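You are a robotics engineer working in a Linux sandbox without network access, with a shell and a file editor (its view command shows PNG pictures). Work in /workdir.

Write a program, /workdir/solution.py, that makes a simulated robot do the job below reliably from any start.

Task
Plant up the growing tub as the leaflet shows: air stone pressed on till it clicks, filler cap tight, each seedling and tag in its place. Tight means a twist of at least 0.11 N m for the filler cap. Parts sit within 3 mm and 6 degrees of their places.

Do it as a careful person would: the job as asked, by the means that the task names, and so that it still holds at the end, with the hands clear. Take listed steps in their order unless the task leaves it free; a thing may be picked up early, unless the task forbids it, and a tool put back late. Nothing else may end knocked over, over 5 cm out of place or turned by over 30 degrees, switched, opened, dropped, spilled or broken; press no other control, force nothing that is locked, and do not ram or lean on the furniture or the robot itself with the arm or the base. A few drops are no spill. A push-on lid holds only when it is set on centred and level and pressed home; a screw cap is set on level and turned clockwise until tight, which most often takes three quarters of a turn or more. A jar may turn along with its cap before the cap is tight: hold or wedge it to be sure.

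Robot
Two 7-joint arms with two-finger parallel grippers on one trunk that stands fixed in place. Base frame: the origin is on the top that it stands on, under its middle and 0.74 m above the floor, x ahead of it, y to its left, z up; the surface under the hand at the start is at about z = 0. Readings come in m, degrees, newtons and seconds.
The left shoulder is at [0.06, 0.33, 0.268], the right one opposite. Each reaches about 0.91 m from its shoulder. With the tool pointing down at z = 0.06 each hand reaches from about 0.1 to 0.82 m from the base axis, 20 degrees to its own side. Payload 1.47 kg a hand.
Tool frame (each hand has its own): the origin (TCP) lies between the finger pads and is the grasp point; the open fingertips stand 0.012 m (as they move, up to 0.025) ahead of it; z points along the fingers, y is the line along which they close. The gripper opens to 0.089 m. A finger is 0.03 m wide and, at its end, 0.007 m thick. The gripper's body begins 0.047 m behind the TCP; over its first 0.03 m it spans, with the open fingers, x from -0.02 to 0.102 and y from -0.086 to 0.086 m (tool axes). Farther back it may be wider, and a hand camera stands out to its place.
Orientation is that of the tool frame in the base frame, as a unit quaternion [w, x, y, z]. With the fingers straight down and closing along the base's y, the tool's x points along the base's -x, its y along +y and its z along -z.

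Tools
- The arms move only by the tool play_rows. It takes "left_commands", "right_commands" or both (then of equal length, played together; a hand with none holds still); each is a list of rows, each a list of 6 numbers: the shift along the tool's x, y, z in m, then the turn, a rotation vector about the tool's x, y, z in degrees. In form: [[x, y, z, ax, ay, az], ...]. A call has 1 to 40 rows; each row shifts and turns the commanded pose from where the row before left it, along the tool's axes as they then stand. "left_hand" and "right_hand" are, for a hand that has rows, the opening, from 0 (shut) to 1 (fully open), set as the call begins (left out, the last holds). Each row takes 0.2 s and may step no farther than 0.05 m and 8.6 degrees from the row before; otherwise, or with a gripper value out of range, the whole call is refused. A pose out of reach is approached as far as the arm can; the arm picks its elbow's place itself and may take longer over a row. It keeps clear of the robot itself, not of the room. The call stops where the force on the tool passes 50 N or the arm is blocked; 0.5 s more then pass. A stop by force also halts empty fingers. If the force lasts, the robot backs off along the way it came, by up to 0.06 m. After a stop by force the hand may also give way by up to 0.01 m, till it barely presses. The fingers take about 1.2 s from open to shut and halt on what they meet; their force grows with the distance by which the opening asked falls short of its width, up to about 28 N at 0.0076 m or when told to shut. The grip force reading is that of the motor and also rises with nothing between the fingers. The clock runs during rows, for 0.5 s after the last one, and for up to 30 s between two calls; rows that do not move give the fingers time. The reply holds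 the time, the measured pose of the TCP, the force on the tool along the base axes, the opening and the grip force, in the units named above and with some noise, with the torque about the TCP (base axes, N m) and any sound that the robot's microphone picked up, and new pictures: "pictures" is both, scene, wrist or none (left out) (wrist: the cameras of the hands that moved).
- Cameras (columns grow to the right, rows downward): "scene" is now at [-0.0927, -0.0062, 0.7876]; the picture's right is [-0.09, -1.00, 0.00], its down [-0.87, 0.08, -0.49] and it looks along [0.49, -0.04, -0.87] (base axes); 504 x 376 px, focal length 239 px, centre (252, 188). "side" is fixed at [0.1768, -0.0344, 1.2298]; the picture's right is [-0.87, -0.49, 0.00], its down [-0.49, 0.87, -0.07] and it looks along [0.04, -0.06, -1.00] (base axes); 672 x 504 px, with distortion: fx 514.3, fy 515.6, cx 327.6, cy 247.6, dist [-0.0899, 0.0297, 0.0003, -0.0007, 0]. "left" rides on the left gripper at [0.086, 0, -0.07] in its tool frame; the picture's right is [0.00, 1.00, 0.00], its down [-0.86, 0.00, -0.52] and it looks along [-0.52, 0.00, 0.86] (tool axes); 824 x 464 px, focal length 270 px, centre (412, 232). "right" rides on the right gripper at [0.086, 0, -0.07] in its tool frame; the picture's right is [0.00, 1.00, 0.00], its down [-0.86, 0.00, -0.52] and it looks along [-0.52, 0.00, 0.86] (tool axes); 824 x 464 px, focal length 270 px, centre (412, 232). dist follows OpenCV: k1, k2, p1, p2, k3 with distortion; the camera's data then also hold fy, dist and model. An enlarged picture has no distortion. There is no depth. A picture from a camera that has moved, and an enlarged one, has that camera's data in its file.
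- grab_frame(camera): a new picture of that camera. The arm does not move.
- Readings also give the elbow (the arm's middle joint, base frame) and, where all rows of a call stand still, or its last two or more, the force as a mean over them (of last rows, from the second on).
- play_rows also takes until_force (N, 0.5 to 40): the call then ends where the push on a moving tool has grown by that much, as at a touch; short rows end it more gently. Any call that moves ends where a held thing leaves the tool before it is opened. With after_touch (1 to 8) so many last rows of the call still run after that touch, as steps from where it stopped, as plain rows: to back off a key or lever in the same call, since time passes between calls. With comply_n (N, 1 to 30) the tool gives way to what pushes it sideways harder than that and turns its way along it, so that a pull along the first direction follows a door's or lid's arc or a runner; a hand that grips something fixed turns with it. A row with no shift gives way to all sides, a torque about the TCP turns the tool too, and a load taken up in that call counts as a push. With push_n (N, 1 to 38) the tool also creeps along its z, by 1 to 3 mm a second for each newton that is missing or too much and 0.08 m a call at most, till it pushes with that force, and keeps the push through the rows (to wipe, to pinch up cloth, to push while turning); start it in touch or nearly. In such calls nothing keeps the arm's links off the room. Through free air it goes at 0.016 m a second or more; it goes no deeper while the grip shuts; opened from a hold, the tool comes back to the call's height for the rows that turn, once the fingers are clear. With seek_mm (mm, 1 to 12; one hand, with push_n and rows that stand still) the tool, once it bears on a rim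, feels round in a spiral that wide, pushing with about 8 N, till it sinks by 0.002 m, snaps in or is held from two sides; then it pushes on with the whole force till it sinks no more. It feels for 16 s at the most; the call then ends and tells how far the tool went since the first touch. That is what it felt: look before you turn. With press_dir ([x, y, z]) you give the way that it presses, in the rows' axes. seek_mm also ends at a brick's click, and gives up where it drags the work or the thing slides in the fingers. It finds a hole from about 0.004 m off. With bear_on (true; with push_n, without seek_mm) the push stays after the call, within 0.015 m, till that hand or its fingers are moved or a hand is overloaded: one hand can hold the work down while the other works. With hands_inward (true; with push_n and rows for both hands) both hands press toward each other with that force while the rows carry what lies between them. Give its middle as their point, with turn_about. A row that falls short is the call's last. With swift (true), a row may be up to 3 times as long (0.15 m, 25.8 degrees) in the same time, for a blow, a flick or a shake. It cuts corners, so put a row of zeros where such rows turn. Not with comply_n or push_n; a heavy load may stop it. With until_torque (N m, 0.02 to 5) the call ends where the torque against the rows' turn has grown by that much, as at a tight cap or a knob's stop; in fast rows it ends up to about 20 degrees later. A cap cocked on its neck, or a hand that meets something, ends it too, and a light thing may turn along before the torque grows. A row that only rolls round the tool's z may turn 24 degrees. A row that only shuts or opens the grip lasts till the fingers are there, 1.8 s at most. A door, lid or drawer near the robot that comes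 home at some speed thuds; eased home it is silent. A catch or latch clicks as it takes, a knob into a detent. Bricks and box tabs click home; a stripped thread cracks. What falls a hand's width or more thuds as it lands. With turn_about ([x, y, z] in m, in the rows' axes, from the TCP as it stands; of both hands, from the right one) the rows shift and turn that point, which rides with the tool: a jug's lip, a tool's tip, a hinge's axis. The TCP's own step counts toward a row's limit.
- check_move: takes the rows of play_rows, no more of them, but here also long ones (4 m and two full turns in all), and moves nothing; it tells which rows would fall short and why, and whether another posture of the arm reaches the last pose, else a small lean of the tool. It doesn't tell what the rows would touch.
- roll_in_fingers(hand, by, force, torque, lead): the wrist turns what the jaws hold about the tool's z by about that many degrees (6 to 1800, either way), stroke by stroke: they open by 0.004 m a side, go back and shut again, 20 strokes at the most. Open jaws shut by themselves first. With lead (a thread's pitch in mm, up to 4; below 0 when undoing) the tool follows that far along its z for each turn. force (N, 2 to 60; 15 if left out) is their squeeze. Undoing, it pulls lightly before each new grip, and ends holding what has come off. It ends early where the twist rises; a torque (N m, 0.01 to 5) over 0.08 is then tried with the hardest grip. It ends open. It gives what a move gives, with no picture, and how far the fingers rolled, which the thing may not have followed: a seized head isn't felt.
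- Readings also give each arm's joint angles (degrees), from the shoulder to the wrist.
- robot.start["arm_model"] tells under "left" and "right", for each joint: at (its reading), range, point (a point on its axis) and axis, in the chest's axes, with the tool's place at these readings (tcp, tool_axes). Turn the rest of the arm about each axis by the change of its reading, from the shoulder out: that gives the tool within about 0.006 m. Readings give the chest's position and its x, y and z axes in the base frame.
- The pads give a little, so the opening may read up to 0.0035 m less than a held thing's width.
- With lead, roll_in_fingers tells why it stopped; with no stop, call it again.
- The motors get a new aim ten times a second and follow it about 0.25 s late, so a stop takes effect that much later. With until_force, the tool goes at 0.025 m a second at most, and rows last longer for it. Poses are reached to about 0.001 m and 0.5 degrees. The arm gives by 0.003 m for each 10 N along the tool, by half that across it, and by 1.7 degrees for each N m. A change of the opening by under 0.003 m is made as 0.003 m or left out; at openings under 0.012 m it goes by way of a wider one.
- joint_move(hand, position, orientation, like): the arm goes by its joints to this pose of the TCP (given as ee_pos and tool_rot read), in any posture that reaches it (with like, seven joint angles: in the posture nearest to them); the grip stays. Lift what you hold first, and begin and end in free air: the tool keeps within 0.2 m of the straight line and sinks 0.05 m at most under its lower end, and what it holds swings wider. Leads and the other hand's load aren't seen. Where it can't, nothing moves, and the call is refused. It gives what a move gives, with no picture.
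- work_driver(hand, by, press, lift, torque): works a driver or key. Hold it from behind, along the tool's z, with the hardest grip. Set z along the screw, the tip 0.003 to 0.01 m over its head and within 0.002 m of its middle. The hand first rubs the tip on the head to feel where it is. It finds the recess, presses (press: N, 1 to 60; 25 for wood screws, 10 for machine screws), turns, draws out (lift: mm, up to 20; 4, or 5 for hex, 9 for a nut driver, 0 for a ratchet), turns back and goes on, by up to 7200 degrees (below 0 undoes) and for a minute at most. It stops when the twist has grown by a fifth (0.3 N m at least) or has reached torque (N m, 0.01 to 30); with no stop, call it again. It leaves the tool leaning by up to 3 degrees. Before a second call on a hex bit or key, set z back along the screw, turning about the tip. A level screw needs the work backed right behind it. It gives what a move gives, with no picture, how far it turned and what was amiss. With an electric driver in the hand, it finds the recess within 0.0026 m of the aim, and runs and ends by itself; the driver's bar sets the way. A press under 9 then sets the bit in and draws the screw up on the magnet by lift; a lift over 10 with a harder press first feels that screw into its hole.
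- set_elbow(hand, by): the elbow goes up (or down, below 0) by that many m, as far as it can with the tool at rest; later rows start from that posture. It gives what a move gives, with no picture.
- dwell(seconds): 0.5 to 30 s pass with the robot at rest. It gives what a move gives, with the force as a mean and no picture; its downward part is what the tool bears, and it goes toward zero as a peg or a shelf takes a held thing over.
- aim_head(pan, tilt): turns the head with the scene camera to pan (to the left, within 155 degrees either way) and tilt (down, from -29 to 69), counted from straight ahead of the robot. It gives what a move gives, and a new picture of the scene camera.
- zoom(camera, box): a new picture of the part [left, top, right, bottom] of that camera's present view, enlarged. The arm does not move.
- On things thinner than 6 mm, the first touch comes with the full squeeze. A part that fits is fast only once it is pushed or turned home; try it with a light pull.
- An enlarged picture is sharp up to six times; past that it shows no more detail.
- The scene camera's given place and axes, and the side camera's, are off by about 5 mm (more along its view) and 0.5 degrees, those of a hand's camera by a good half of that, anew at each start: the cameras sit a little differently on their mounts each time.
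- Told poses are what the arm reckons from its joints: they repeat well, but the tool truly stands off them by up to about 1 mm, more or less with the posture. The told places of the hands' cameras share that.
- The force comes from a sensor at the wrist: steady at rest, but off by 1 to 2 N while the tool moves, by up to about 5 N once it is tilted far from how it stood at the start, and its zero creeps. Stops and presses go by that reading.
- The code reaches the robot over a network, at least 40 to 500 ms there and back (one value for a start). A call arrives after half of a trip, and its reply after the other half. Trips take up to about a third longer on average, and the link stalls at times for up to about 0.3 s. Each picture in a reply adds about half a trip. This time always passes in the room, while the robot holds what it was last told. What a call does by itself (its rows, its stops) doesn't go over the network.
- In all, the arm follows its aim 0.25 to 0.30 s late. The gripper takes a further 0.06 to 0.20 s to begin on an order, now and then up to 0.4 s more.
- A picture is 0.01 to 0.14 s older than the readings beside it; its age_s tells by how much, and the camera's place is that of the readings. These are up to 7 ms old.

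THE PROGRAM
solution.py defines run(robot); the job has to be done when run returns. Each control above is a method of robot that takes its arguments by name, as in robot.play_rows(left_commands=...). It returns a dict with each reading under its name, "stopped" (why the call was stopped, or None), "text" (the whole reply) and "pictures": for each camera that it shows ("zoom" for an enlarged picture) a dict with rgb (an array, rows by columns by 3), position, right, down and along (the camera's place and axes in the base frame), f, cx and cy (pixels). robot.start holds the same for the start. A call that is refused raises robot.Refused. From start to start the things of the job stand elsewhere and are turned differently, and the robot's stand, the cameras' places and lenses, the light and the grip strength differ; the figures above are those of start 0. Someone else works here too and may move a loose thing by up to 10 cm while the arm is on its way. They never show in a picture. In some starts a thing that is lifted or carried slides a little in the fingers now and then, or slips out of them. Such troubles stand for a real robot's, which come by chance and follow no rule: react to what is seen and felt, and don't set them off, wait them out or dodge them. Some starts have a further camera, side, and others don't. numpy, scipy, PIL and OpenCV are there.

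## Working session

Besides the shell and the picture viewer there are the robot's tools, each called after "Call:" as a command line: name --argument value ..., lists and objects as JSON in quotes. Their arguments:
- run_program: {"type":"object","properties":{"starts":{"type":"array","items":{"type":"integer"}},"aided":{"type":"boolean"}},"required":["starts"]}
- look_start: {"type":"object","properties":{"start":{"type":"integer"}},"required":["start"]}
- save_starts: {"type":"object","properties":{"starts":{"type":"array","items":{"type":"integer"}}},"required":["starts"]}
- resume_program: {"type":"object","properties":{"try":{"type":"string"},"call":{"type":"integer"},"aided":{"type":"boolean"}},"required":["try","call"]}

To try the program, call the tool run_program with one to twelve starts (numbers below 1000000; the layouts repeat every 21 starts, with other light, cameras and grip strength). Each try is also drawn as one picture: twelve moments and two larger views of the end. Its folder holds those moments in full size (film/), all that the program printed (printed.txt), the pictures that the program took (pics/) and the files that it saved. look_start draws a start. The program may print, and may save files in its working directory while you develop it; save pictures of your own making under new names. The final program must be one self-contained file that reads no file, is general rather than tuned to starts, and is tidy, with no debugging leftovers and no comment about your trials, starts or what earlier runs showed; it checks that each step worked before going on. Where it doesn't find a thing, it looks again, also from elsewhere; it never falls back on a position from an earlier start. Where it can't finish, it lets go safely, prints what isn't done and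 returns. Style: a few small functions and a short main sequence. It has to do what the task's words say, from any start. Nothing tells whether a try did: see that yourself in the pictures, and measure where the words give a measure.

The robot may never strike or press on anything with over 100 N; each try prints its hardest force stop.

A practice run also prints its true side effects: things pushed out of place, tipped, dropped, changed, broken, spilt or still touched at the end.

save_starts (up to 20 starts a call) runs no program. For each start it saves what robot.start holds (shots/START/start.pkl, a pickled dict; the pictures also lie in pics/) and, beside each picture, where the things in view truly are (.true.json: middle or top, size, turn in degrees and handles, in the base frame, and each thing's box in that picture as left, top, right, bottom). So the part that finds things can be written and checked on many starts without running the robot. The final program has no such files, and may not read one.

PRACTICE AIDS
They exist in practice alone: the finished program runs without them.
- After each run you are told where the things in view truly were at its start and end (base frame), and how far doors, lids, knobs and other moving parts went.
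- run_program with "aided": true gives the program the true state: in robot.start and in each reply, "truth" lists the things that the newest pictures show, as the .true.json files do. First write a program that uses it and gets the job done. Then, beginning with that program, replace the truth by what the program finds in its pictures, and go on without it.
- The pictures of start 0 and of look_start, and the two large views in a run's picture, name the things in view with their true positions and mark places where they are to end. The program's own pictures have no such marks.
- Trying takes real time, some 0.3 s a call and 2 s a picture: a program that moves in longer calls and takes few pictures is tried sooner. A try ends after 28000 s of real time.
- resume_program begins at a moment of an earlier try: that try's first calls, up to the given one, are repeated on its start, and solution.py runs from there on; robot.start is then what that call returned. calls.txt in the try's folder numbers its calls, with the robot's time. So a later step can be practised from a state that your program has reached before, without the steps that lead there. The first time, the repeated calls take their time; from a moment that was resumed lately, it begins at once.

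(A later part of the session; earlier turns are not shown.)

```bash
cd /workdir; ls; ls tmp runs; cat tmp/lib0.py; echo ------; cat tmp/kin0.py | cut -c1-220
```

```text
pics
runs
shots
solution.py
start0
tmp
runs:
003_start0
004_start0
005_start5
006_start0
007_start0
008_start0

tmp:
fit0.py
g1.py
g2.py
g3.py
kin0.py
lay.py
lib0.py
m.png
m2.png
m3.png
mont.py
overview.py
par_l.pkl
scenes0.png
scenes1.png
showpkl.py
truths.py
import numpy as np, cv2, pickle, time
from PIL import Image
from scipy.spatial.transform import Rotation as Rot

def R_of(q): return Rot.from_quat([q[1],q[2],q[3],q[0]]).as_matrix()
def down(yaw=0, pitch=0):
    return Rot.from_euler('z',yaw,degrees=True).as_matrix() @ Rot.from_euler('y',-pitch,degrees=True).as_matrix() @ np.diag([-1.,1,-1])
class Bot:
    def __init__(s, robot):
        s.r=robot; s.last=robot.start
        s.p={h:np.array(robot.start[h+'_ee_pos'],float) for h in ('left','right')}
        s.R={h:R_of(robot.start[h+'_tool_rot']) for h in ('left','right')}
    def rows(s,h,p,R,step=0.045,astep=8):
        p=np.array(p,float); p0,R0=s.p[h],s.R[h]
        rv=Rot.from_matrix(R0.T@R).as_rotvec()
        n=int(max(1,np.ceil(np.linalg.norm(p-p0)/step),np.ceil(np.degrees(np.linalg.norm(rv))/astep)))
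        out=[];Rc=R0
        for i in range(n):
            out.append(list(Rc.T@(p-p0)/n)+list(np.degrees(rv)/n))
            Rc=Rc@Rot.from_rotvec(rv/n).as_matrix()
        return [[float(v) for v in r] for r in out]
    def move(s,h,p,R=None,step=0.045,hold=0,grip=None,**kw):
        R=s.R[h] if R is None else R
        rows=s.rows(h,p,R,step)+[[0.]*6]*hold
        if grip is not None: kw[h+'_hand']=grip
        while rows:
            s.last=s.r.play_rows(**{h+'_commands':rows[:40]},**kw); rows=rows[40:]
        s.p[h]=np.array(p,float); s.R[h]=R
        r=s.last
        print(h,'to',np.round(p,4),'at',r[h+'_ee_pos'],'stop',r['stopped'],'F',r[h+'_contact_force'],'gap',r[h+'_finger_gap'],'gf',r[h+'_grip_force'],'t',r['t'])
        if r['stopped']:
            print(r['text'])
            s.p[h]=np.array(r[h+'_ee_pos'],float); s.R[h]=R_of(r[h+'_tool_rot'])
        return r
def proj(p,X):
    d=np.array(X)-p['position']; z=d@p['along']
    return np.stack([p['cx']+p['f']*(d@p['right'])/z, p['cy']+p['f']*(d@p['down'])/z],-1)
CAMP=np.array([0.086,0,-0.07]); CAMR=np.array([[0,1,0],[-0.8566,0,-0.5159],[-0.5159,0,0.8566]])
SH={}
def zoom_on(b,h,X,size,name=None):
    R=b.R[h]; d=CAMR@(R.T@(np.array(X)-b.p[h])-CAMP)
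    u,v=412+270.3*d[0]/d[2],232+270.3*d[1]/d[2]
    hh=np.clip(270.3*size/d[2],39,232); w=hh*824/464
    u=np.clip(u,w,824-w); v=np.clip(v,hh,464-hh)
    r=b.r.zoom(camera=h,box=[int(u-w),int(v-hh),int(u+w),int(v+hh)])
    if name:
        SH.setdefault(name,[]).append(dict(r['pictures']['zoom'],p=r.get(h+'_ee_pos',b.last[h+'_ee_pos']),q=r.get(h+'_tool_rot',b.last[h+'_tool_rot']),hand=h,truth=r.get('truth')))
        pickle.dump(SH,open('shots.pkl','wb'))
    return r
def T(r,name): return [t for t in r['truth'] if t['name']==name]
------
class Kin:
    def __init__(s, start, h):
        m=start['arm_model'][h]; c=np.array(start['chest position'])
        s.q0=np.array(m['at']); s.lim=np.array(m['range']); s.pt=np.array(m['point'])+c
        s.ax=np.array(m['axis']); s.ax/=np.linalg.norm(s.ax,axis=1)[:,None]
        s.tcp=np.array(m['tcp'])+c; s.Rt=Rot.from_matrix(np.array(m['tool_axes']).T).as_matrix()
    def fk(s,Q):
        Q=np.atleast_2d(Q); N=len(Q); R=np.tile(np.eye(3),(N,1,1)); t=np.zeros((N,3)); P=[];A=[]
        for j in range(7):
            P.append(R@s.pt[j]+t); A.append(R@s.ax[j])
            R=R@Rot.from_rotvec(np.radians(Q[:,j]-s.q0[j])[:,None]*s.ax[j]).as_matrix()
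            t=P[-1]-R@s.pt[j]
        return R@s.tcp+t, R@s.Rt, np.stack(P,1), np.stack(A,1)
    def ik(s,p,Rg,Q,it=40):
        Q=np.array(np.atleast_2d(Q),float)
        for i in range(it):
            x,R,P,A=s.fk(Q)
            e=np.hstack([p-x,0.3*Rot.from_matrix(Rg@R.transpose(0,2,1)).as_rotvec()])
            J=np.concatenate([np.cross(A,x[:,None]-P),0.3*A],2)
            d=np.degrees(J@np.linalg.solve(J.transpose(0,2,1)@J+1e-4*np.eye(6),e[...,None]))[...,0]
            Q=np.clip(Q+d/np.maximum(1,np.abs(d).max(1)/20)[:,None],s.lim[:,0]+5,s.lim[:,1]-5)
        return Q,np.linalg.norm(e,axis=1)
    def seed(s,p,R):
        az=np.degrees(np.arctan2(p[1]-s.pt[0,1],p[0]-s.pt[0,0])); yaw=np.degrees(np.arctan2(R[1,0],R[0,0]))
        sg=s.ax[0,2]
        return np.array([sg*az,0,0,130,0,50,-sg*((yaw-az+180)%360-180)])
def quat(R):
    q=Rot.from_matrix(R).as_quat(); return [float(q[3]),float(q[0]),float(q[1]),float(q[2])]
def jm(b,h,p,R,like=True,seed=None):
    p=np.array(p,float); k=Kin(b.r.start if 'arm_model' in b.r.start else START,h); kw={}
    if like:
        Q,e=k.ik(p,R,k.seed(p,R) if seed is None else seed); kw['like']=[float(v) for v in Q[0]]
    t0=b.last['t']
    try: r=b.r.joint_move(hand=h,position=[float(v) for v in p],orientation=quat(R),**kw)
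    except b.r.Refused as ex:
        print('REFUSED',h,p,ex,np.round(kw.get('like',0))); return None
    b.last=r; b.p[h]=p; b.R[h]=R
    print('jm',h,np.round(p,4),'at',r[h+'_ee_pos'],'dt %.1f'%(r['t']-t0),r['stopped'],'like',np.round(kw.get('like',0)),'got',r[h+'_joint angles'],'fkerr',np.round(1000*(k.fk(r[h+'_joint angles'])[0][0]-r[h+'_ee_pos']),1
    return r
def short(r,h):
    return f"{h} at {r[h+'_ee_pos']} F {r[h+'_contact_force']} T {r[h+'_ft_torque']} gap {r[h+'_finger_gap']} gf {r[h+'_grip_force']} t {r['t']} stop {str(r['stopped'])[:70]} | "+' | '.join(l for l in r['text'].split('\n
def sync(b,h,r):
    b.last=r; b.p[h]=np.array(r[h+'_ee_pos']); b.R[h]=R_of(r[h+'_tool_rot']); print('  ',short(r,h))
def tr(r,*names):
    for n in names: print('     truth',n,[(t['centre'],t['yaw'],t['tilt']) for t in T(r,n)])
def rows(b,h,rr,grip=None,**kw):
    if grip is not None: kw[h+'_hand']=grip
    r=b.r.play_rows(**{h+'_commands':rr},**kw); sync(b,h,r); return r
Z=[0,0,0,0,0,0]
START={'arm_model': {'left': {'at': [29.37, 15.88, 11.66, 79.53, -3.19, 84.92, -139.12], 'range': [[-175.0, 175.0], [-116.0, 118.0], [-175.0, 175.0], [-3.0, 181.0], [-175.0, 175.0], [-95.0, 178.0], [-175.0, 175.0]], 'poi
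```

```bash
cd /workdir; cat tmp/fit0.py; echo -----; sed -n '/^def run/,$p' solution.py; cat tmp/truths.py; cat tmp/mont.py; cat tmp/showpkl.py
```

```text
import numpy as np, cv2, pickle
from PIL import Image
from scipy.spatial.transform import Rotation as Rot
from scipy.optimize import least_squares
def ring(r,z,x=0,y=0,n=48):
    a=np.linspace(0,2*np.pi,n,endpoint=False); return np.c_[x+r*np.cos(a),y+r*np.sin(a),np.full(n,z)]
def rect(a,b,z,x=0,y=0): return np.array([[x+i*a,y+j*b,z] for i,j in((1,1),(-1,1),(-1,-1),(1,-1))])
def place(P,x,y,yaw,z=0): return P@Rot.from_euler('z',yaw,degrees=True).as_matrix().T+[x,y,z]
def camof(v,mount):
    A=np.array([v['right'],v['down'],v['along']])
    return v['position']+mount[:3]@A*1e-3, Rot.from_rotvec(np.radians(mount[3:])).as_matrix()@A
def project(v,X,mount=np.zeros(6)):
    c,A=camof(v,mount); d=(X-c)@A.T
    return d[...,:2]/d[...,2:]*v['f']+[v['cx'],v['cy']]-PIX
PIX=0.5
def backproj(v,uv,z,mount=np.zeros(6)):
    c,A=camof(v,mount); d=np.r_[(np.array(uv)+PIX-[v['cx'],v['cy']])/v['f'],1]@A
    return c+d*(z-c[2])/d[2]
def feat(v,kind):
    L=np.log(cv2.GaussianBlur(v['rgb'].astype(np.float32),(0,0),0.8)+8); I=cv2.GaussianBlur(v['rgb'].astype(np.float32),(0,0),0.8)/128
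    return {'lum':I.mean(2),'blue':L[...,2]-L[...,0],'red':L[...,0]-L[...,1]}[kind]
def edges(v,F,P,sign,mount,reach,step=6):
    uv=project(v,P,mount); h=cv2.convexHull(uv.astype(np.float32),returnPoints=False)[:,0]
    I,J,Tt=[],[],[]
    for i,j in zip(h,np.roll(h,-1)):
        n=max(1,min(40,int(np.linalg.norm(uv[j]-uv[i])/step)))
        for t in (np.arange(n)+.5)/n: I.append(i);J.append(j);Tt.append(t)
    I,J,Tt=np.array(I),np.array(J),np.array(Tt)[:,None]
    p=project(v,P[I]*(1-Tt)+P[J]*Tt,mount); d=uv[J]-uv[I]; nrm=np.c_[d[:,1],-d[:,0]]/np.linalg.norm(d,axis=1)[:,None]
    s=np.arange(-reach-1,reach+1.1,.5); g=(p[:,None]+s[:,None]*nrm[:,None]).astype(np.float32)
    prof=cv2.remap(F,g[...,0],g[...,1],cv2.INTER_LINEAR,borderMode=cv2.BORDER_CONSTANT,borderValue=np.nan)
    ok=np.isfinite(prof).all(1); prof=np.nan_to_num(prof)
    gr=(prof[:,:-4]-prof[:,4:]); gr=np.abs(gr) if sign==0 else sign*gr
    k=np.clip(gr.argmax(1),1,gr.shape[1]-2); a,b,c=(gr[np.arange(len(k)),k+o] for o in(-1,0,1))
    off=s[k+2]+.5*np.clip(.5*(a-c)/np.minimum(a-2*b+c,-1e-9),-1,1); ok&=b>0.04
    return I[ok],J[ok],Tt[ok],(p+off[:,None]*nrm)[ok],nrm[ok]
def bundle(items,par,free,reaches=(20,10,5,3,3),draw=None):
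    # items: (view, function(par)->list of (P,kind,sign))
    par=dict(par); keys=list(free)
    mount=lambda p,v:np.array([p.get(v['hand'][0]+k,0) for k in('x','y','z','a','b','c')])
    for reach in reaches:
        obs=[[edges(v,feat(v,kind),P,sign,mount(par,v),reach) for P,kind,sign in fn(par)] for v,fn in items]
        def res(x,split=False):
            p=dict(par,**dict(zip(keys,x))); out=[]
            for (v,fn),ob in zip(items,obs):
                for (P,_,_),(I,J,Tt,q,n) in zip(fn(p),ob):
                    out.append(((project(v,P[I]*(1-Tt)+P[J]*Tt,mount(p,v))-q)*n).sum(1))
            out.append(np.array([p[k]/(3 if k[1] in 'xyz' else .3) for k in keys if len(k)==2 and k[0] in 'lr' and k[1] in 'xyzabc']))
            return out if split else np.concatenate(out)
        sol=least_squares(res,[par.get(k,0) for k in keys],loss='cauchy',f_scale=max(.7,reach/5),x_scale='jac')
        par.update(zip(keys,sol.x))
    r=res(sol.x); print('median px',np.median(np.abs(r)).round(2),'n',len(r))
    if draw:
        ims=[]
        for (v,fn),ob in zip(items,obs):
            im=v['rgb'].copy()
            for (P,_,_),o in zip(fn(par),ob):
                cv2.polylines(im,[(cv2.convexHull(project(v,P,mount(par,v)).astype(np.float32))*16).astype(np.int32)],True,(0,255,0),1,cv2.LINE_AA,4)
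                for q in o[3]: cv2.circle(im,(int(q[0]),int(q[1])),1,(255,0,0),-1)
            ims.append(cv2.resize(im,None,fx=draw,fy=draw,interpolation=cv2.INTER_AREA))
        cols=int(2/draw)
        while len(ims)%cols: ims.append(np.zeros_like(ims[0]))
        Image.fromarray(np.vstack([np.hstack(ims[i:i+cols]) for i in range(0,len(ims),cols)])).save('/workdir/tmp/m.png')
    return par
def ortho(v,c,yaw,z,half,px,mount=np.zeros(6)):
    g=np.stack(np.meshgrid(np.arange(-half[0],half[0],px),np.arange(-half[1],half[1],px)),-1)
    uv=project(v,place(np.dstack([g,np.zeros(g.shape[:2])]),c[0],c[1],yaw,z),mount).astype(np.float32)
    return cv2.remap(v['rgb'],uv[...,0],uv[...,1],cv2.INTER_LINEAR)
-----
def run(robot):
    b=Bot(robot); h='left'
    jm(b,'right',[0.36,-0.33,0.45],down(120))
    R=leanR(188.7,-15); print(R[:,2])
    cap=np.array([0.2135,0.3535,0.012]); grip=cap-0.020*R[:,2]
    jm(b,h,[0.3,0.2,0.22],down(170))
    jm(b,h,grip+[0,0,.1],R)
    print(robot.check_move(left_commands=[[float(v) for v in R.T@[0,0,-.1]]+[0,0,0]])['text'])
    b.move(h,grip+[0,0,.04],R,grip=.65,hold=1); zoom_on(b,h,cap,0.04,'cap')
    b.move(h,grip,R,hold=1); print(b.last['left_joint angles'])
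    r=rows(b,h,[Z],grip=0); r=zoom_on(b,h,cap,0.04,'cap'); tr(r,'filler cap')
    b.move(h,grip+[0,0,.15],R); r=zoom_on(b,h,cap+[0,0,.15],0.04,'cap'); tr(r,'filler cap')
    # put it down again, take it upright
    spot=np.array([0.33,0.25,0.012]); R2=leanR(170,-15); g2=spot-0.02*R2[:,2]
    jm(b,h,g2+[0,0,.15],R2); b.move(h,g2+[0,0,.01],R2)
    r=rows(b,h,[[float(v) for v in R2.T@[0,0,-.002]]+[0,0,0]]*8,until_force=2); r=rows(b,h,[Z],grip=.65); tr(r,'filler cap')
    b.move(h,g2+[0,0,.1],R2); r=jm(b,h,[.33,.25,.1],down(170)); c=T(r,'filler cap')[0]['centre']
    b.move(h,[c[0],c[1],.029],down(170),hold=1); r=rows(b,h,[Z],grip=0); r=zoom_on(b,h,c,0.04,'cap'); tr(r,'filler cap')
    b.move(h,[c[0],c[1],.18],down(170))
    r=jm(b,h,[0.3208,-0.0485,0.18],down(20)); tr(r,'filler cap')
    b.move(h,[0.3208,-0.0485,0.152],down(20),hold=1); r=zoom_on(b,h,b.p[h]+[0,0,-.04],0.04,'cap'); tr(r,'filler cap')
    r=rows(b,h,[[0,0,.002,0,0,0]]*15,until_force=3); tr(r,'filler cap','tub lid')
    r=zoom_on(b,h,b.p[h]+[0,0,-.03],0.04,'cap')
    r=robot.roll_in_fingers(hand=h,by=90,force=20,torque=0.2,lead=3); sync(b,h,r); tr(r,'filler cap','tub lid','growing tub')
    for i in range(6):
        r=robot.roll_in_fingers(hand=h,by=120,force=20,torque=0.2,lead=3); sync(b,h,r); tr(r,'filler cap','tub lid','growing tub')
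        if 'twist' in r['text']: break
    r=zoom_on(b,h,b.p[h]+[0,0,-.03],0.04,'cap')
import pickle, json, glob, numpy as np
def truth(s):
    th={}
    for f in glob.glob(f'/workdir/shots/{s}/pics/*.true.json'):
        for t in json.load(open(f))['things']:
            th[(t['name'],tuple(t['centre']))]=t
    return [th[k] for k in sorted(th)]
import sys, numpy as np, cv2, os
from PIL import Image
# usage: mont.py out cols scale rot files...
out,cols,scale,rot=sys.argv[1],int(sys.argv[2]),float(sys.argv[3]),int(sys.argv[4])
ims=[]
for f in sys.argv[5:]:
    im=np.array(Image.open(f).convert('RGB'))
    if rot: im=im[::-1,::-1].copy()
    if ims: im=cv2.resize(im,ims[0].shape[1::-1],interpolation=cv2.INTER_AREA)
    else: im=cv2.resize(im,None,fx=scale,fy=scale,interpolation=cv2.INTER_AREA)
    cv2.putText(im,os.path.basename(f)[:-4],(3,14),0,0.5,(255,255,0),1)
    ims.append(im)
while len(ims)%cols: ims.append(np.zeros_like(ims[0]))
Image.fromarray(np.vstack([np.hstack(ims[i:i+cols]) for i in range(0,len(ims),cols)])).save(out)
import sys,pickle,numpy as np,cv2
from PIL import Image
S=pickle.load(open(sys.argv[1],'rb')); cols=int(sys.argv[2]); sc=float(sys.argv[3]); ims=[]
for n in (sys.argv[4:] or S):
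    for i,p in enumerate(S[n]):
        im=cv2.resize(p['rgb'],(int(824*sc),int(464*sc)),interpolation=cv2.INTER_AREA)
        cv2.putText(im,f'{n}{i}',(3,14),0,0.5,(255,255,0),1); ims.append(im)
while len(ims)%cols: ims.append(np.zeros_like(ims[0]))
Image.fromarray(np.vstack([np.hstack(ims[i:i+cols]) for i in range(0,len(ims),cols)])).save('/workdir/tmp/m.png')
```

Call:
resume_program --try "runs/008_start0" --call 34 --aided true

```text
start 0: the program ran to its end; ended at 237 s after 34 calls; force stops 1, the hardest at 50 N; side effects: none; picture: runs/009_start0/film.png
truly, at the start (base frame, m): growing tub middle [0.328, -0.049, 0.043], turned -99.0 degrees; tub lid middle [0.361, 0.358, 0.02], turned -96.0 degrees; green basil seedling middle [0.132, -0.205, 0.039], turned -134.0 degrees; control tag middle [0.458, -0.385, 0.046], turned -88.0 degrees; net pot middle [0.322, -0.328, 0.018], turned -133.0 degrees; green basil seedling middle [0.314, -0.457, 0.039], turned 106.0 degrees; experiment tag middle [0.454, -0.289, 0.046], turned -88.0 degrees; net pot middle [0.406, -0.521, 0.018], turned -78.0 degrees; purple basil seedling middle [0.527, -0.29, 0.039], turned 132.0 degrees; control tag middle [0.456, -0.337, 0.046], turned -88.0 degrees; net pot middle [0.584, -0.404, 0.018], turned 109.0 degrees; purple basil seedling middle [0.217, -0.289, 0.039], turned -162.0 degrees; experiment tag middle [0.46, -0.433, 0.046], turned -88.0 degrees; air stone middle [0.124, 0.02, 0.015], turned 170.0 degrees; filler cap middle [0.213, 0.353, 0.009], turned -175.0 degrees; tub leaflet middle [0.593, -0.021, 0.133], turned -93.0 degrees
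truly, at the end (base frame, m): growing tub middle [0.328, -0.049, 0.043], turned -103.0 degrees; tub lid middle [0.32, -0.048, 0.095], turned -103.0 degrees; net pot middle [0.138, -0.503, 0.018], turned -137.0 degrees; green basil seedling middle [0.132, -0.205, 0.039], turned -134.0 degrees; control tag middle [0.458, -0.385, 0.046], turned -88.0 degrees; net pot middle [0.322, -0.328, 0.018], turned -133.0 degrees; green basil seedling middle [0.314, -0.457, 0.039], turned 106.0 degrees; experiment tag middle [0.454, -0.289, 0.046], turned -88.0 degrees; net pot middle [0.406, -0.521, 0.018], turned -78.0 degrees; purple basil seedling middle [0.527, -0.29, 0.039], turned 132.0 degrees; control tag middle [0.456, -0.337, 0.046], turned -88.0 degrees; net pot middle [0.584, -0.404, 0.018], turned 109.0 degrees; purple basil seedling middle [0.217, -0.289, 0.039], turned -162.0 degrees; experiment tag middle [0.46, -0.433, 0.046], turned -88.0 degrees; air stone middle [0.32, -0.048, 0.033], turned 164.0 degrees; filler cap middle [0.32, -0.048, 0.109], turned 15.0 degrees
p stopped in row 9 (left hand): the force on the tool changed by as much | 
     truth filler cap [([0.319, -0.049, 0.116], 16.0, 0)]
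     truth tub lid [([0.319, -0.049, 0.096], -99.0, 0)]
   left at [0.3214, -0.0486, 0.1354] F [0.1, -0.3, -0.3] T [0.04, 0.01, 0.0] gap 0.0584 gf 0.0 t 101.1 stop None | fingers rolled: 90.0 | strokes: 2
     truth filler cap [([0.321, -0.049, 0.114], -74.0, 0)]
     truth tub lid [([0.321, -0.049, 0.095], -99.0, 0)]
     truth growing tub [([0.328, -0.049, 0.043], -99.0, 0)]
   left at [0.321, -0.0474, 0.1343] F [0.2, -0.5, 0.1] T [0.06, 0.03, 0.0] gap 0.0591 gf 0.1 t 123.9 stop None | fingers rolled: 120.0 | strokes: 2
     truth filler cap [([0.321, -0.048, 0.113], 166.0, 0)]
     truth tub lid [([0.321, -0.048, 0.095], -99.0, 0)]
     truth growing tub [([0.328, -0.049, 0.043], -99.0, 0)]
   left at [0.3216, -0.0473, 0.1325] F [0.2, -0.4, -0.1] T [0.05, 0.03, -0.01] gap 0.0589 gf 0.0 t 146.4 stop None | fingers rolled: 120.0 | strokes: 2
     truth filler cap [([0.321, -0.048, 0.112], 46.0, 0)]
     truth tub lid [([0.321, -0.048, 0.095], -99.0, 0)]
     truth growing tub [([0.328, -0.049, 0.043], -99.0, 0)]
   left at [0.3211, -0.0482, 0.1315] F [0.3, -0.4, 0.5] T [0.05, 0.04, 0.0] gap 0.0596 gf 0.1 t 169.2 stop None | fingers rolled: 120.0 | strokes: 2
     truth filler cap [([0.32, -0.049, 0.111], -74.0, 0)]
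     truth tub lid [([0.32, -0.049, 0.095], -99.0, 0)]
     truth growing tub [([0.328, -0.049, 0.043], -99.0, 0)]
   left at [0.3208, -0.0482, 0.1299] F [0.3, -0.3, 0.3] T [0.03, 0.05, 0.0] gap 0.0591 gf 0.1 t 191.6 stop None | fingers rolled: 120.0 | strokes: 2
     truth filler cap [([0.32, -0.048, 0.11], 166.0, 0)]
     truth tub lid [([0.32, -0.048, 0.095], -99.0, 0)]
     truth growing tub [([0.328, -0.049, 0.043], -99.0, 0)]
   left at [0.3206, -0.0482, 0.1286] F [0.2, -0.6, 0.2] T [0.08, 0.02, -0.01] gap 0.0589 gf 0.0 t 214.2 stop None | fingers rolled: 120.0 | strokes: 2
     truth filler cap [([0.321, -0.048, 0.109], 46.0, 0)]
     truth tub lid [([0.321, -0.048, 0.095], -99.0, 0)]
     truth growing tub [([0.328, -0.049, 0.043], -99.0, 0)]
   left at [0.3208, -0.0479, 0.1281] F [0.1, -0.4, 0.3] T [0.04, 0.01, 0.0] gap 0.0596 gf 0.1 t 236.4 stop the twist at the wrist rose to the torque asked for | fingers rolled: 21.0 | strokes: 2
     truth filler cap [([0.32, -0.048, 0.109], 15.0, 0)]
     truth tub lid [([0.32, -0.048, 0.095], -103.0, 0)]
     truth growing tub [([0.328, -0.049, 0.043], -103.0, 0)]
```

```bash
cd /workdir; head -c 7000 runs/009_start0/printed.txt | cut -c1-260; python tmp/showpkl.py runs/009_start0/shots.pkl 3 0.5
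```

```text
jm right [ 0.36 -0.33  0.45] at [0.3596, -0.3304, 0.4503] dt 2.2 None like [ -0. -29.  -0. 107.  -0. 102.  60.] got [-0.9, -29.0, 0.5, 107.0, 0.2, 101.8, 59.6] fkerr [ 0.1 -0.2  0.1]
[-0.25584104 -0.03914918 -0.96592583]
jm left [0.3  0.2  0.22] at [0.3004, 0.2004, 0.2201] dt 1.7 None like [ 28. -40.  -0. 153.   0.  68.  18.] got [28.6, -40.2, -0.1, 152.6, -0.2, 67.6, 18.8] fkerr [ 0.  -0.3  0.2]
jm left [0.2186 0.3543 0.1313] at [0.2183, 0.3545, 0.1309] dt 1.6 None like [ -9. -48.  -0. 169.   0.  73.  -0.] got [-8.5, -47.6, -0.6, 169.5, -0.1, 73.1, -0.3] fkerr [ 0.3 -0.3  0.4]
every row is in reach
left to [0.2186 0.3543 0.0713] at [0.2185, 0.3542, 0.0715] stop None F [0.3, 0.2, -0.4] gap 0.0575 gf 0.1 t 61.0
left to [0.2186 0.3543 0.0313] at [0.2184, 0.3541, 0.0313] stop None F [0.1, 0.3, -0.3] gap 0.0575 gf 0.1 t 62.3
[-8.3, -25.6, -0.4, 177.4, -0.3, 43.1, 0.2]
   left at [0.2185, 0.354, 0.0314] F [-0.1, 0.1, 0.3] T [-0.04, 0.01, -0.01] gap 0.0396 gf 28.0 t 63.8 stop None | 
     truth filler cap [([0.213, 0.353, 0.009], -175.0, 0)]
left to [0.2186 0.3543 0.1813] at [0.219, 0.3541, 0.1808] stop None F [0.2, -0.4, -0.4] gap 0.0396 gf 28.0 t 65.5
     truth filler cap [([0.214, 0.353, 0.158], -175.0, 0)]
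jm left [0.3351 0.2491 0.1813] at [0.3351, 0.2481, 0.1818] dt 1.7 None like [ 16. -20.  -0. 143.   1.  72.   5.] got [15.0, -20.3, 0.4, 143.2, 1.6, 72.0, 4.7] fkerr [0.5 0.2 0.5]
left to [0.3351 0.2491 0.0413] at [0.3346, 0.2494, 0.0407] stop None F [0.1, 0.0, -0.3] gap 0.0396 gf 27.5 t 68.8
   left at [0.3351, 0.2491, 0.0315] F [0.2, 0.3, 0.1] T [-0.05, 0.02, 0.0] gap 0.0396 gf 27.9 t 70.8 stop stopped in row 7 (left hand): the force on the tool changed by as much | 
   left at [0.3351, 0.2491, 0.0315] F [0.0, 0.2, -0.3] T [-0.03, 0.01, -0.01] gap 0.0573 gf 0.0 t 72.1 stop None | 
     truth filler cap [([0.33, 0.25, 0.009], 167.0, 0)]
left to [0.3351 0.2491 0.1313] at [0.3351, 0.2495, 0.131] stop None F [0.1, -0.1, -0.1] gap 0.0573 gf 0.0 t 73.4
jm left [0.33 0.25 0.1 ] at [0.3302, 0.2497, 0.1005] dt 1.3 None like [ 16. -25.  -0. 164.   0.  41.   6.] got [14.7, -25.2, 2.1, 164.3, 1.4, 40.7, 5.7] fkerr [ 0.6 -0.3  0.5]
left to [0.33  0.25  0.029] at [0.3295, 0.25, 0.0288] stop None F [0.3, -0.2, 0.1] gap 0.0573 gf 0.1 t 76.0
   left at [0.3296, 0.25, 0.029] F [0.2, -0.1, 0.2] T [0.02, 0.02, 0.0] gap 0.0396 gf 27.6 t 78.1 stop None | 
     truth filler cap [([0.33, 0.25, 0.009], 167.0, 0)]
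left to [0.33 0.25 0.18] at [0.3307, 0.2497, 0.1799] stop None F [0.1, 0.0, -0.2] gap 0.0396 gf 26.9 t 79.8
jm left [ 0.3208 -0.0485  0.18  ] at [0.3207, -0.0485, 0.1797] dt 3.1 None like [  55.    1.   -0.  124.    0.   55. -105.] got [49.6, 1.4, 5.9, 123.7, -0.2, 55.1, -104.5] fkerr [-0.2 -0.1 -0.3]
     truth filler cap [([0.319, -0.049, 0.16], 16.0, 0)]
left to [ 0.3208 -0.0485  0.152 ] at [0.3206, -0.0486, 0.1521] stop None F [0.4, -0.2, -0.1] gap 0.0396 gf 27.6 t 84.0
     truth filler cap [([0.319, -0.049, 0.132], 16.0, 0)]
   left at [0.3208, -0.0484, 0.1363] F [0.2, 0.0, -2.2] T [-0.02, 0.02, 0.0] gap 0.0396 gf 27.3 t 86.7 stop stopped in row 9 (left hand): the force on the tool changed by as much | 
     truth filler cap [([0.319, -0.049, 0.116], 16.0, 0)]
     truth tub lid [([0.319, -0.049, 0.096], -99.0, 0)]
   left at [0.3214, -0.0486, 0.1354] F [0.1, -0.3, -0.3] T [0.04, 0.01, 0.0] gap 0.0584 gf 0.0 t 101.1 stop None | fingers rolled: 90.0 | strokes: 2
     truth filler cap [([0.321, -0.049, 0.114], -74.0, 0)]
     truth tub lid [([0.321, -0.049, 0.095], -99.0, 0)]
     truth growing tub [([0.328, -0.049, 0.043], -99.0, 0)]
   left at [0.321, -0.0474, 0.1343] F [0.2, -0.5, 0.1] T [0.06, 0.03, 0.0] gap 0.0591 gf 0.1 t 123.9 stop None | fingers rolled: 120.0 | strokes: 2
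     truth filler cap [([0.321, -0.048, 0.113], 166.0, 0)]
     truth tub lid [([0.321, -0.048, 0.095], -99.0, 0)]
     truth growing tub [([0.328, -0.049, 0.043], -99.0, 0)]
   left at [0.3216, -0.0473, 0.1325] F [0.2, -0.4, -0.1] T [0.05, 0.03, -0.01] gap 0.0589 gf 0.0 t 146.4 stop None | fingers rolled: 120.0 | strokes: 2
     truth filler cap [([0.321, -0.048, 0.112], 46.0, 0)]
     truth tub lid [([0.321, -0.048, 0.095], -99.0, 0)]
     truth growing tub [([0.328, -0.049, 0.043], -99.0, 0)]
   left at [0.3211, -0.0482, 0.1315] F [0.3, -0.4, 0.5] T [0.05, 0.04, 0.0] gap 0.0596 gf 0.1 t 169.2 stop None | fingers rolled: 120.0 | strokes: 2
     truth filler cap [([0.32, -0.049, 0.111], -74.0, 0)]
     truth tub lid [([0.32, -0.049, 0.095], -99.0, 0)]
     truth growing tub [([0.328, -0.049, 0.043], -99.0, 0)]
   left at [0.3208, -0.0482, 0.1299] F [0.3, -0.3, 0.3] T [0.03, 0.05, 0.0] gap 0.0591 gf 0.1 t 191.6 stop None | fingers rolled: 120.0 | strokes: 2
     truth filler cap [([0.32, -0.048, 0.11], 166.0, 0)]
     truth tub lid [([0.32, -0.048, 0.095], -99.0, 0)]
     truth growing tub [([0.328, -0.049, 0.043], -99.0, 0)]
   left at [0.3206, -0.0482, 0.1286] F [0.2, -0.6, 0.2] T [0.08, 0.02, -0.01] gap 0.0589 gf 0.0 t 214.2 stop None | fingers rolled: 120.0 | strokes: 2
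     truth filler cap [([0.321, -0.048, 0.109], 46.0, 0)]
     truth tub lid [([0.321, -0.048, 0.095], -99.0, 0)]
     truth growing tub [([0.328, -0.049, 0.043], -99.0, 0)]
   left at [0.3208, -0.0479, 0.1281] F [0.1, -0.4, 0.3] T [0.04, 0.01, 0.0] gap 0.0596 gf 0.1 t 236.4 stop the twist at the wrist rose to the torque asked for | fingers rolled: 21.0 | strokes: 2
     truth filler cap [([0.32, -0.048, 0.109], 15.0, 0)]
     truth tub lid [([0.32, -0.048, 0.095], -103.0, 0)]
     truth growing tub [([0.328, -0.049, 0.043], -103.0, 0)]
```

View /workdir/tmp/m.png

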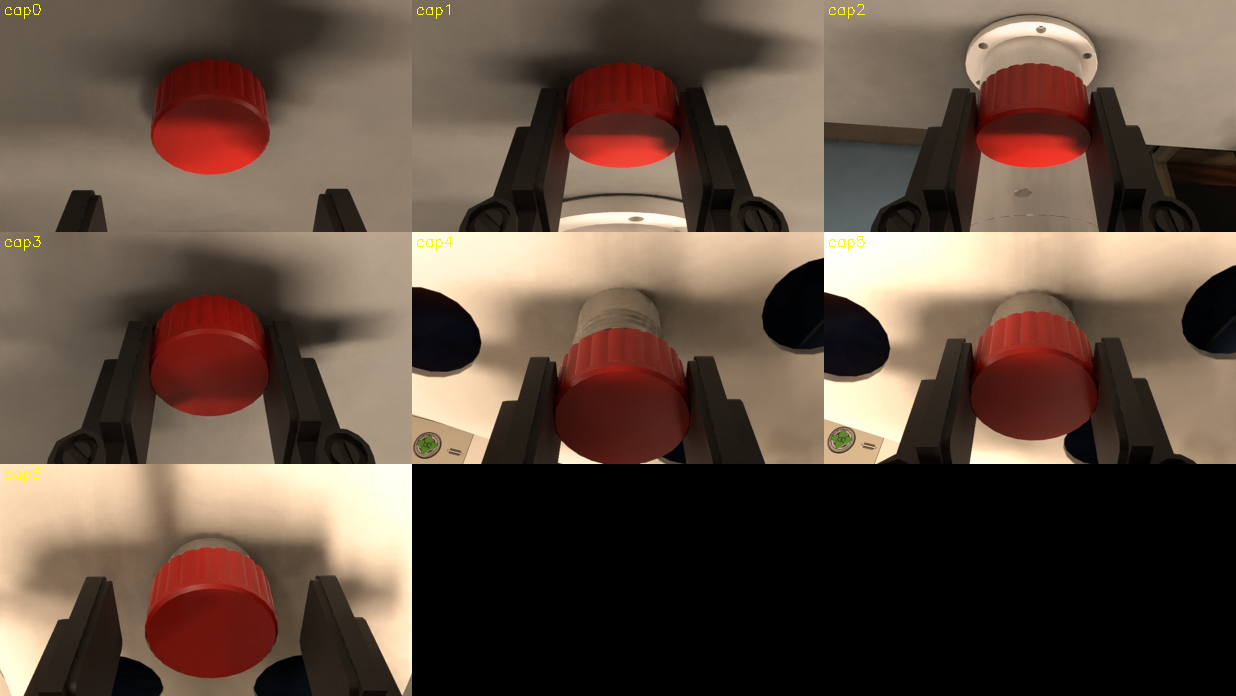

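View /workdir/runs/009_start0/film.png

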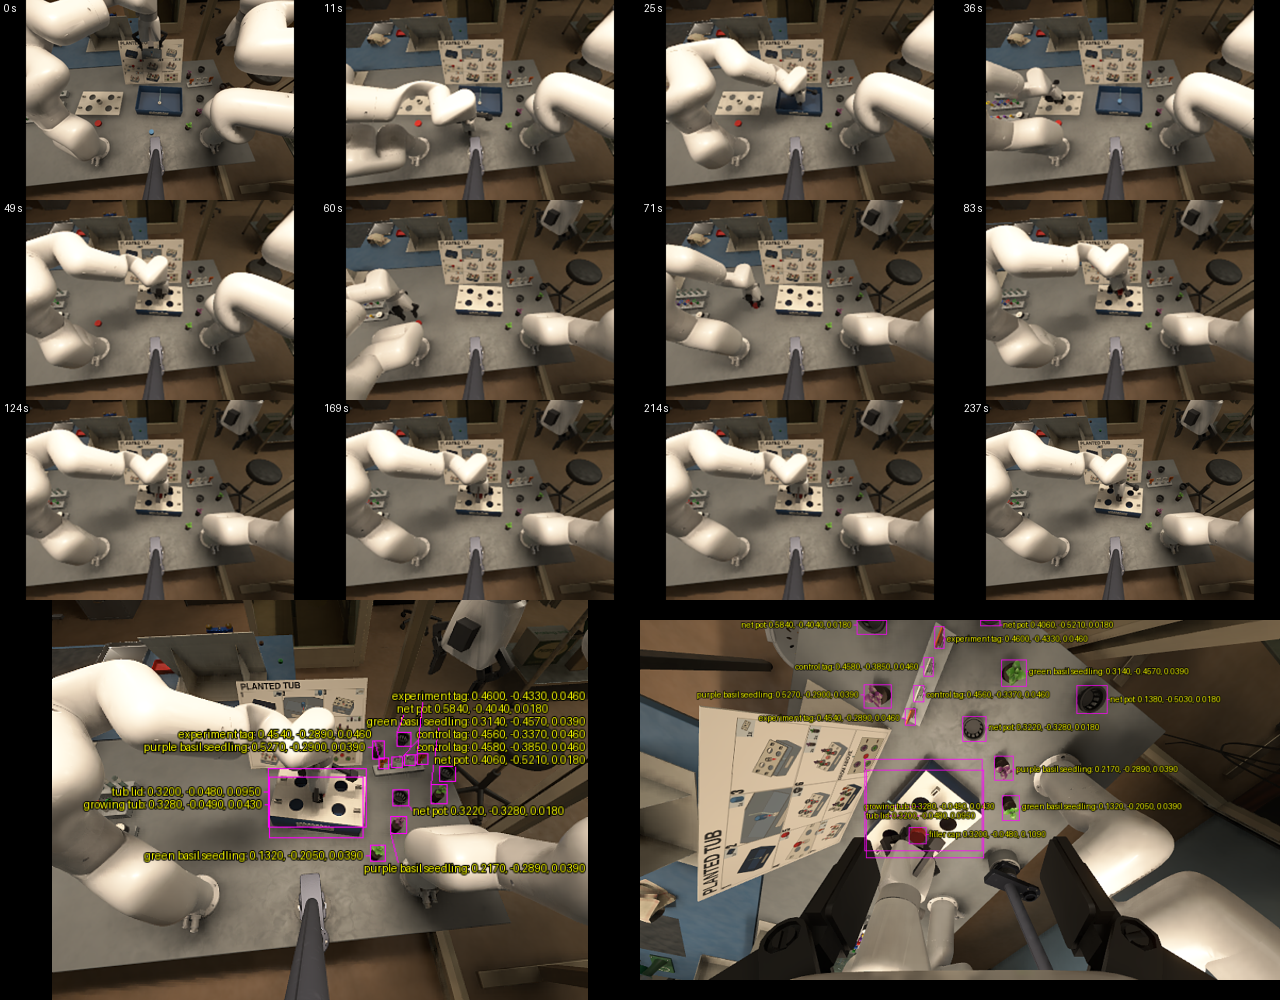

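```bash
cd /workdir; tail -20 runs/009_start0/calls.txt | cut -c1-200; sed -n '/^def leanR/,/^def run/p' solution.py
```

```text
49 72.1 s play_rows
50 73.4 s play_rows
51 74.7 s joint_move
52 76.0 s play_rows
53 78.1 s play_rows
54 78.2 s zoom
55 79.8 s play_rows
56 82.9 s joint_move
57 84.0 s play_rows
58 84.1 s zoom
59 86.7 s play_rows
60 86.9 s zoom
61 101.1 s roll_in_fingers
62 123.9 s roll_in_fingers
63 146.4 s roll_in_fingers
64 169.2 s roll_in_fingers
65 191.6 s roll_in_fingers
66 214.2 s roll_in_fingers
67 236.4 s roll_in_fingers
68 236.5 s zoom
def leanR(yaw,lean): return down(yaw)@Rot.from_euler('y',lean,degrees=True).as_matrix()
def run(robot):
```

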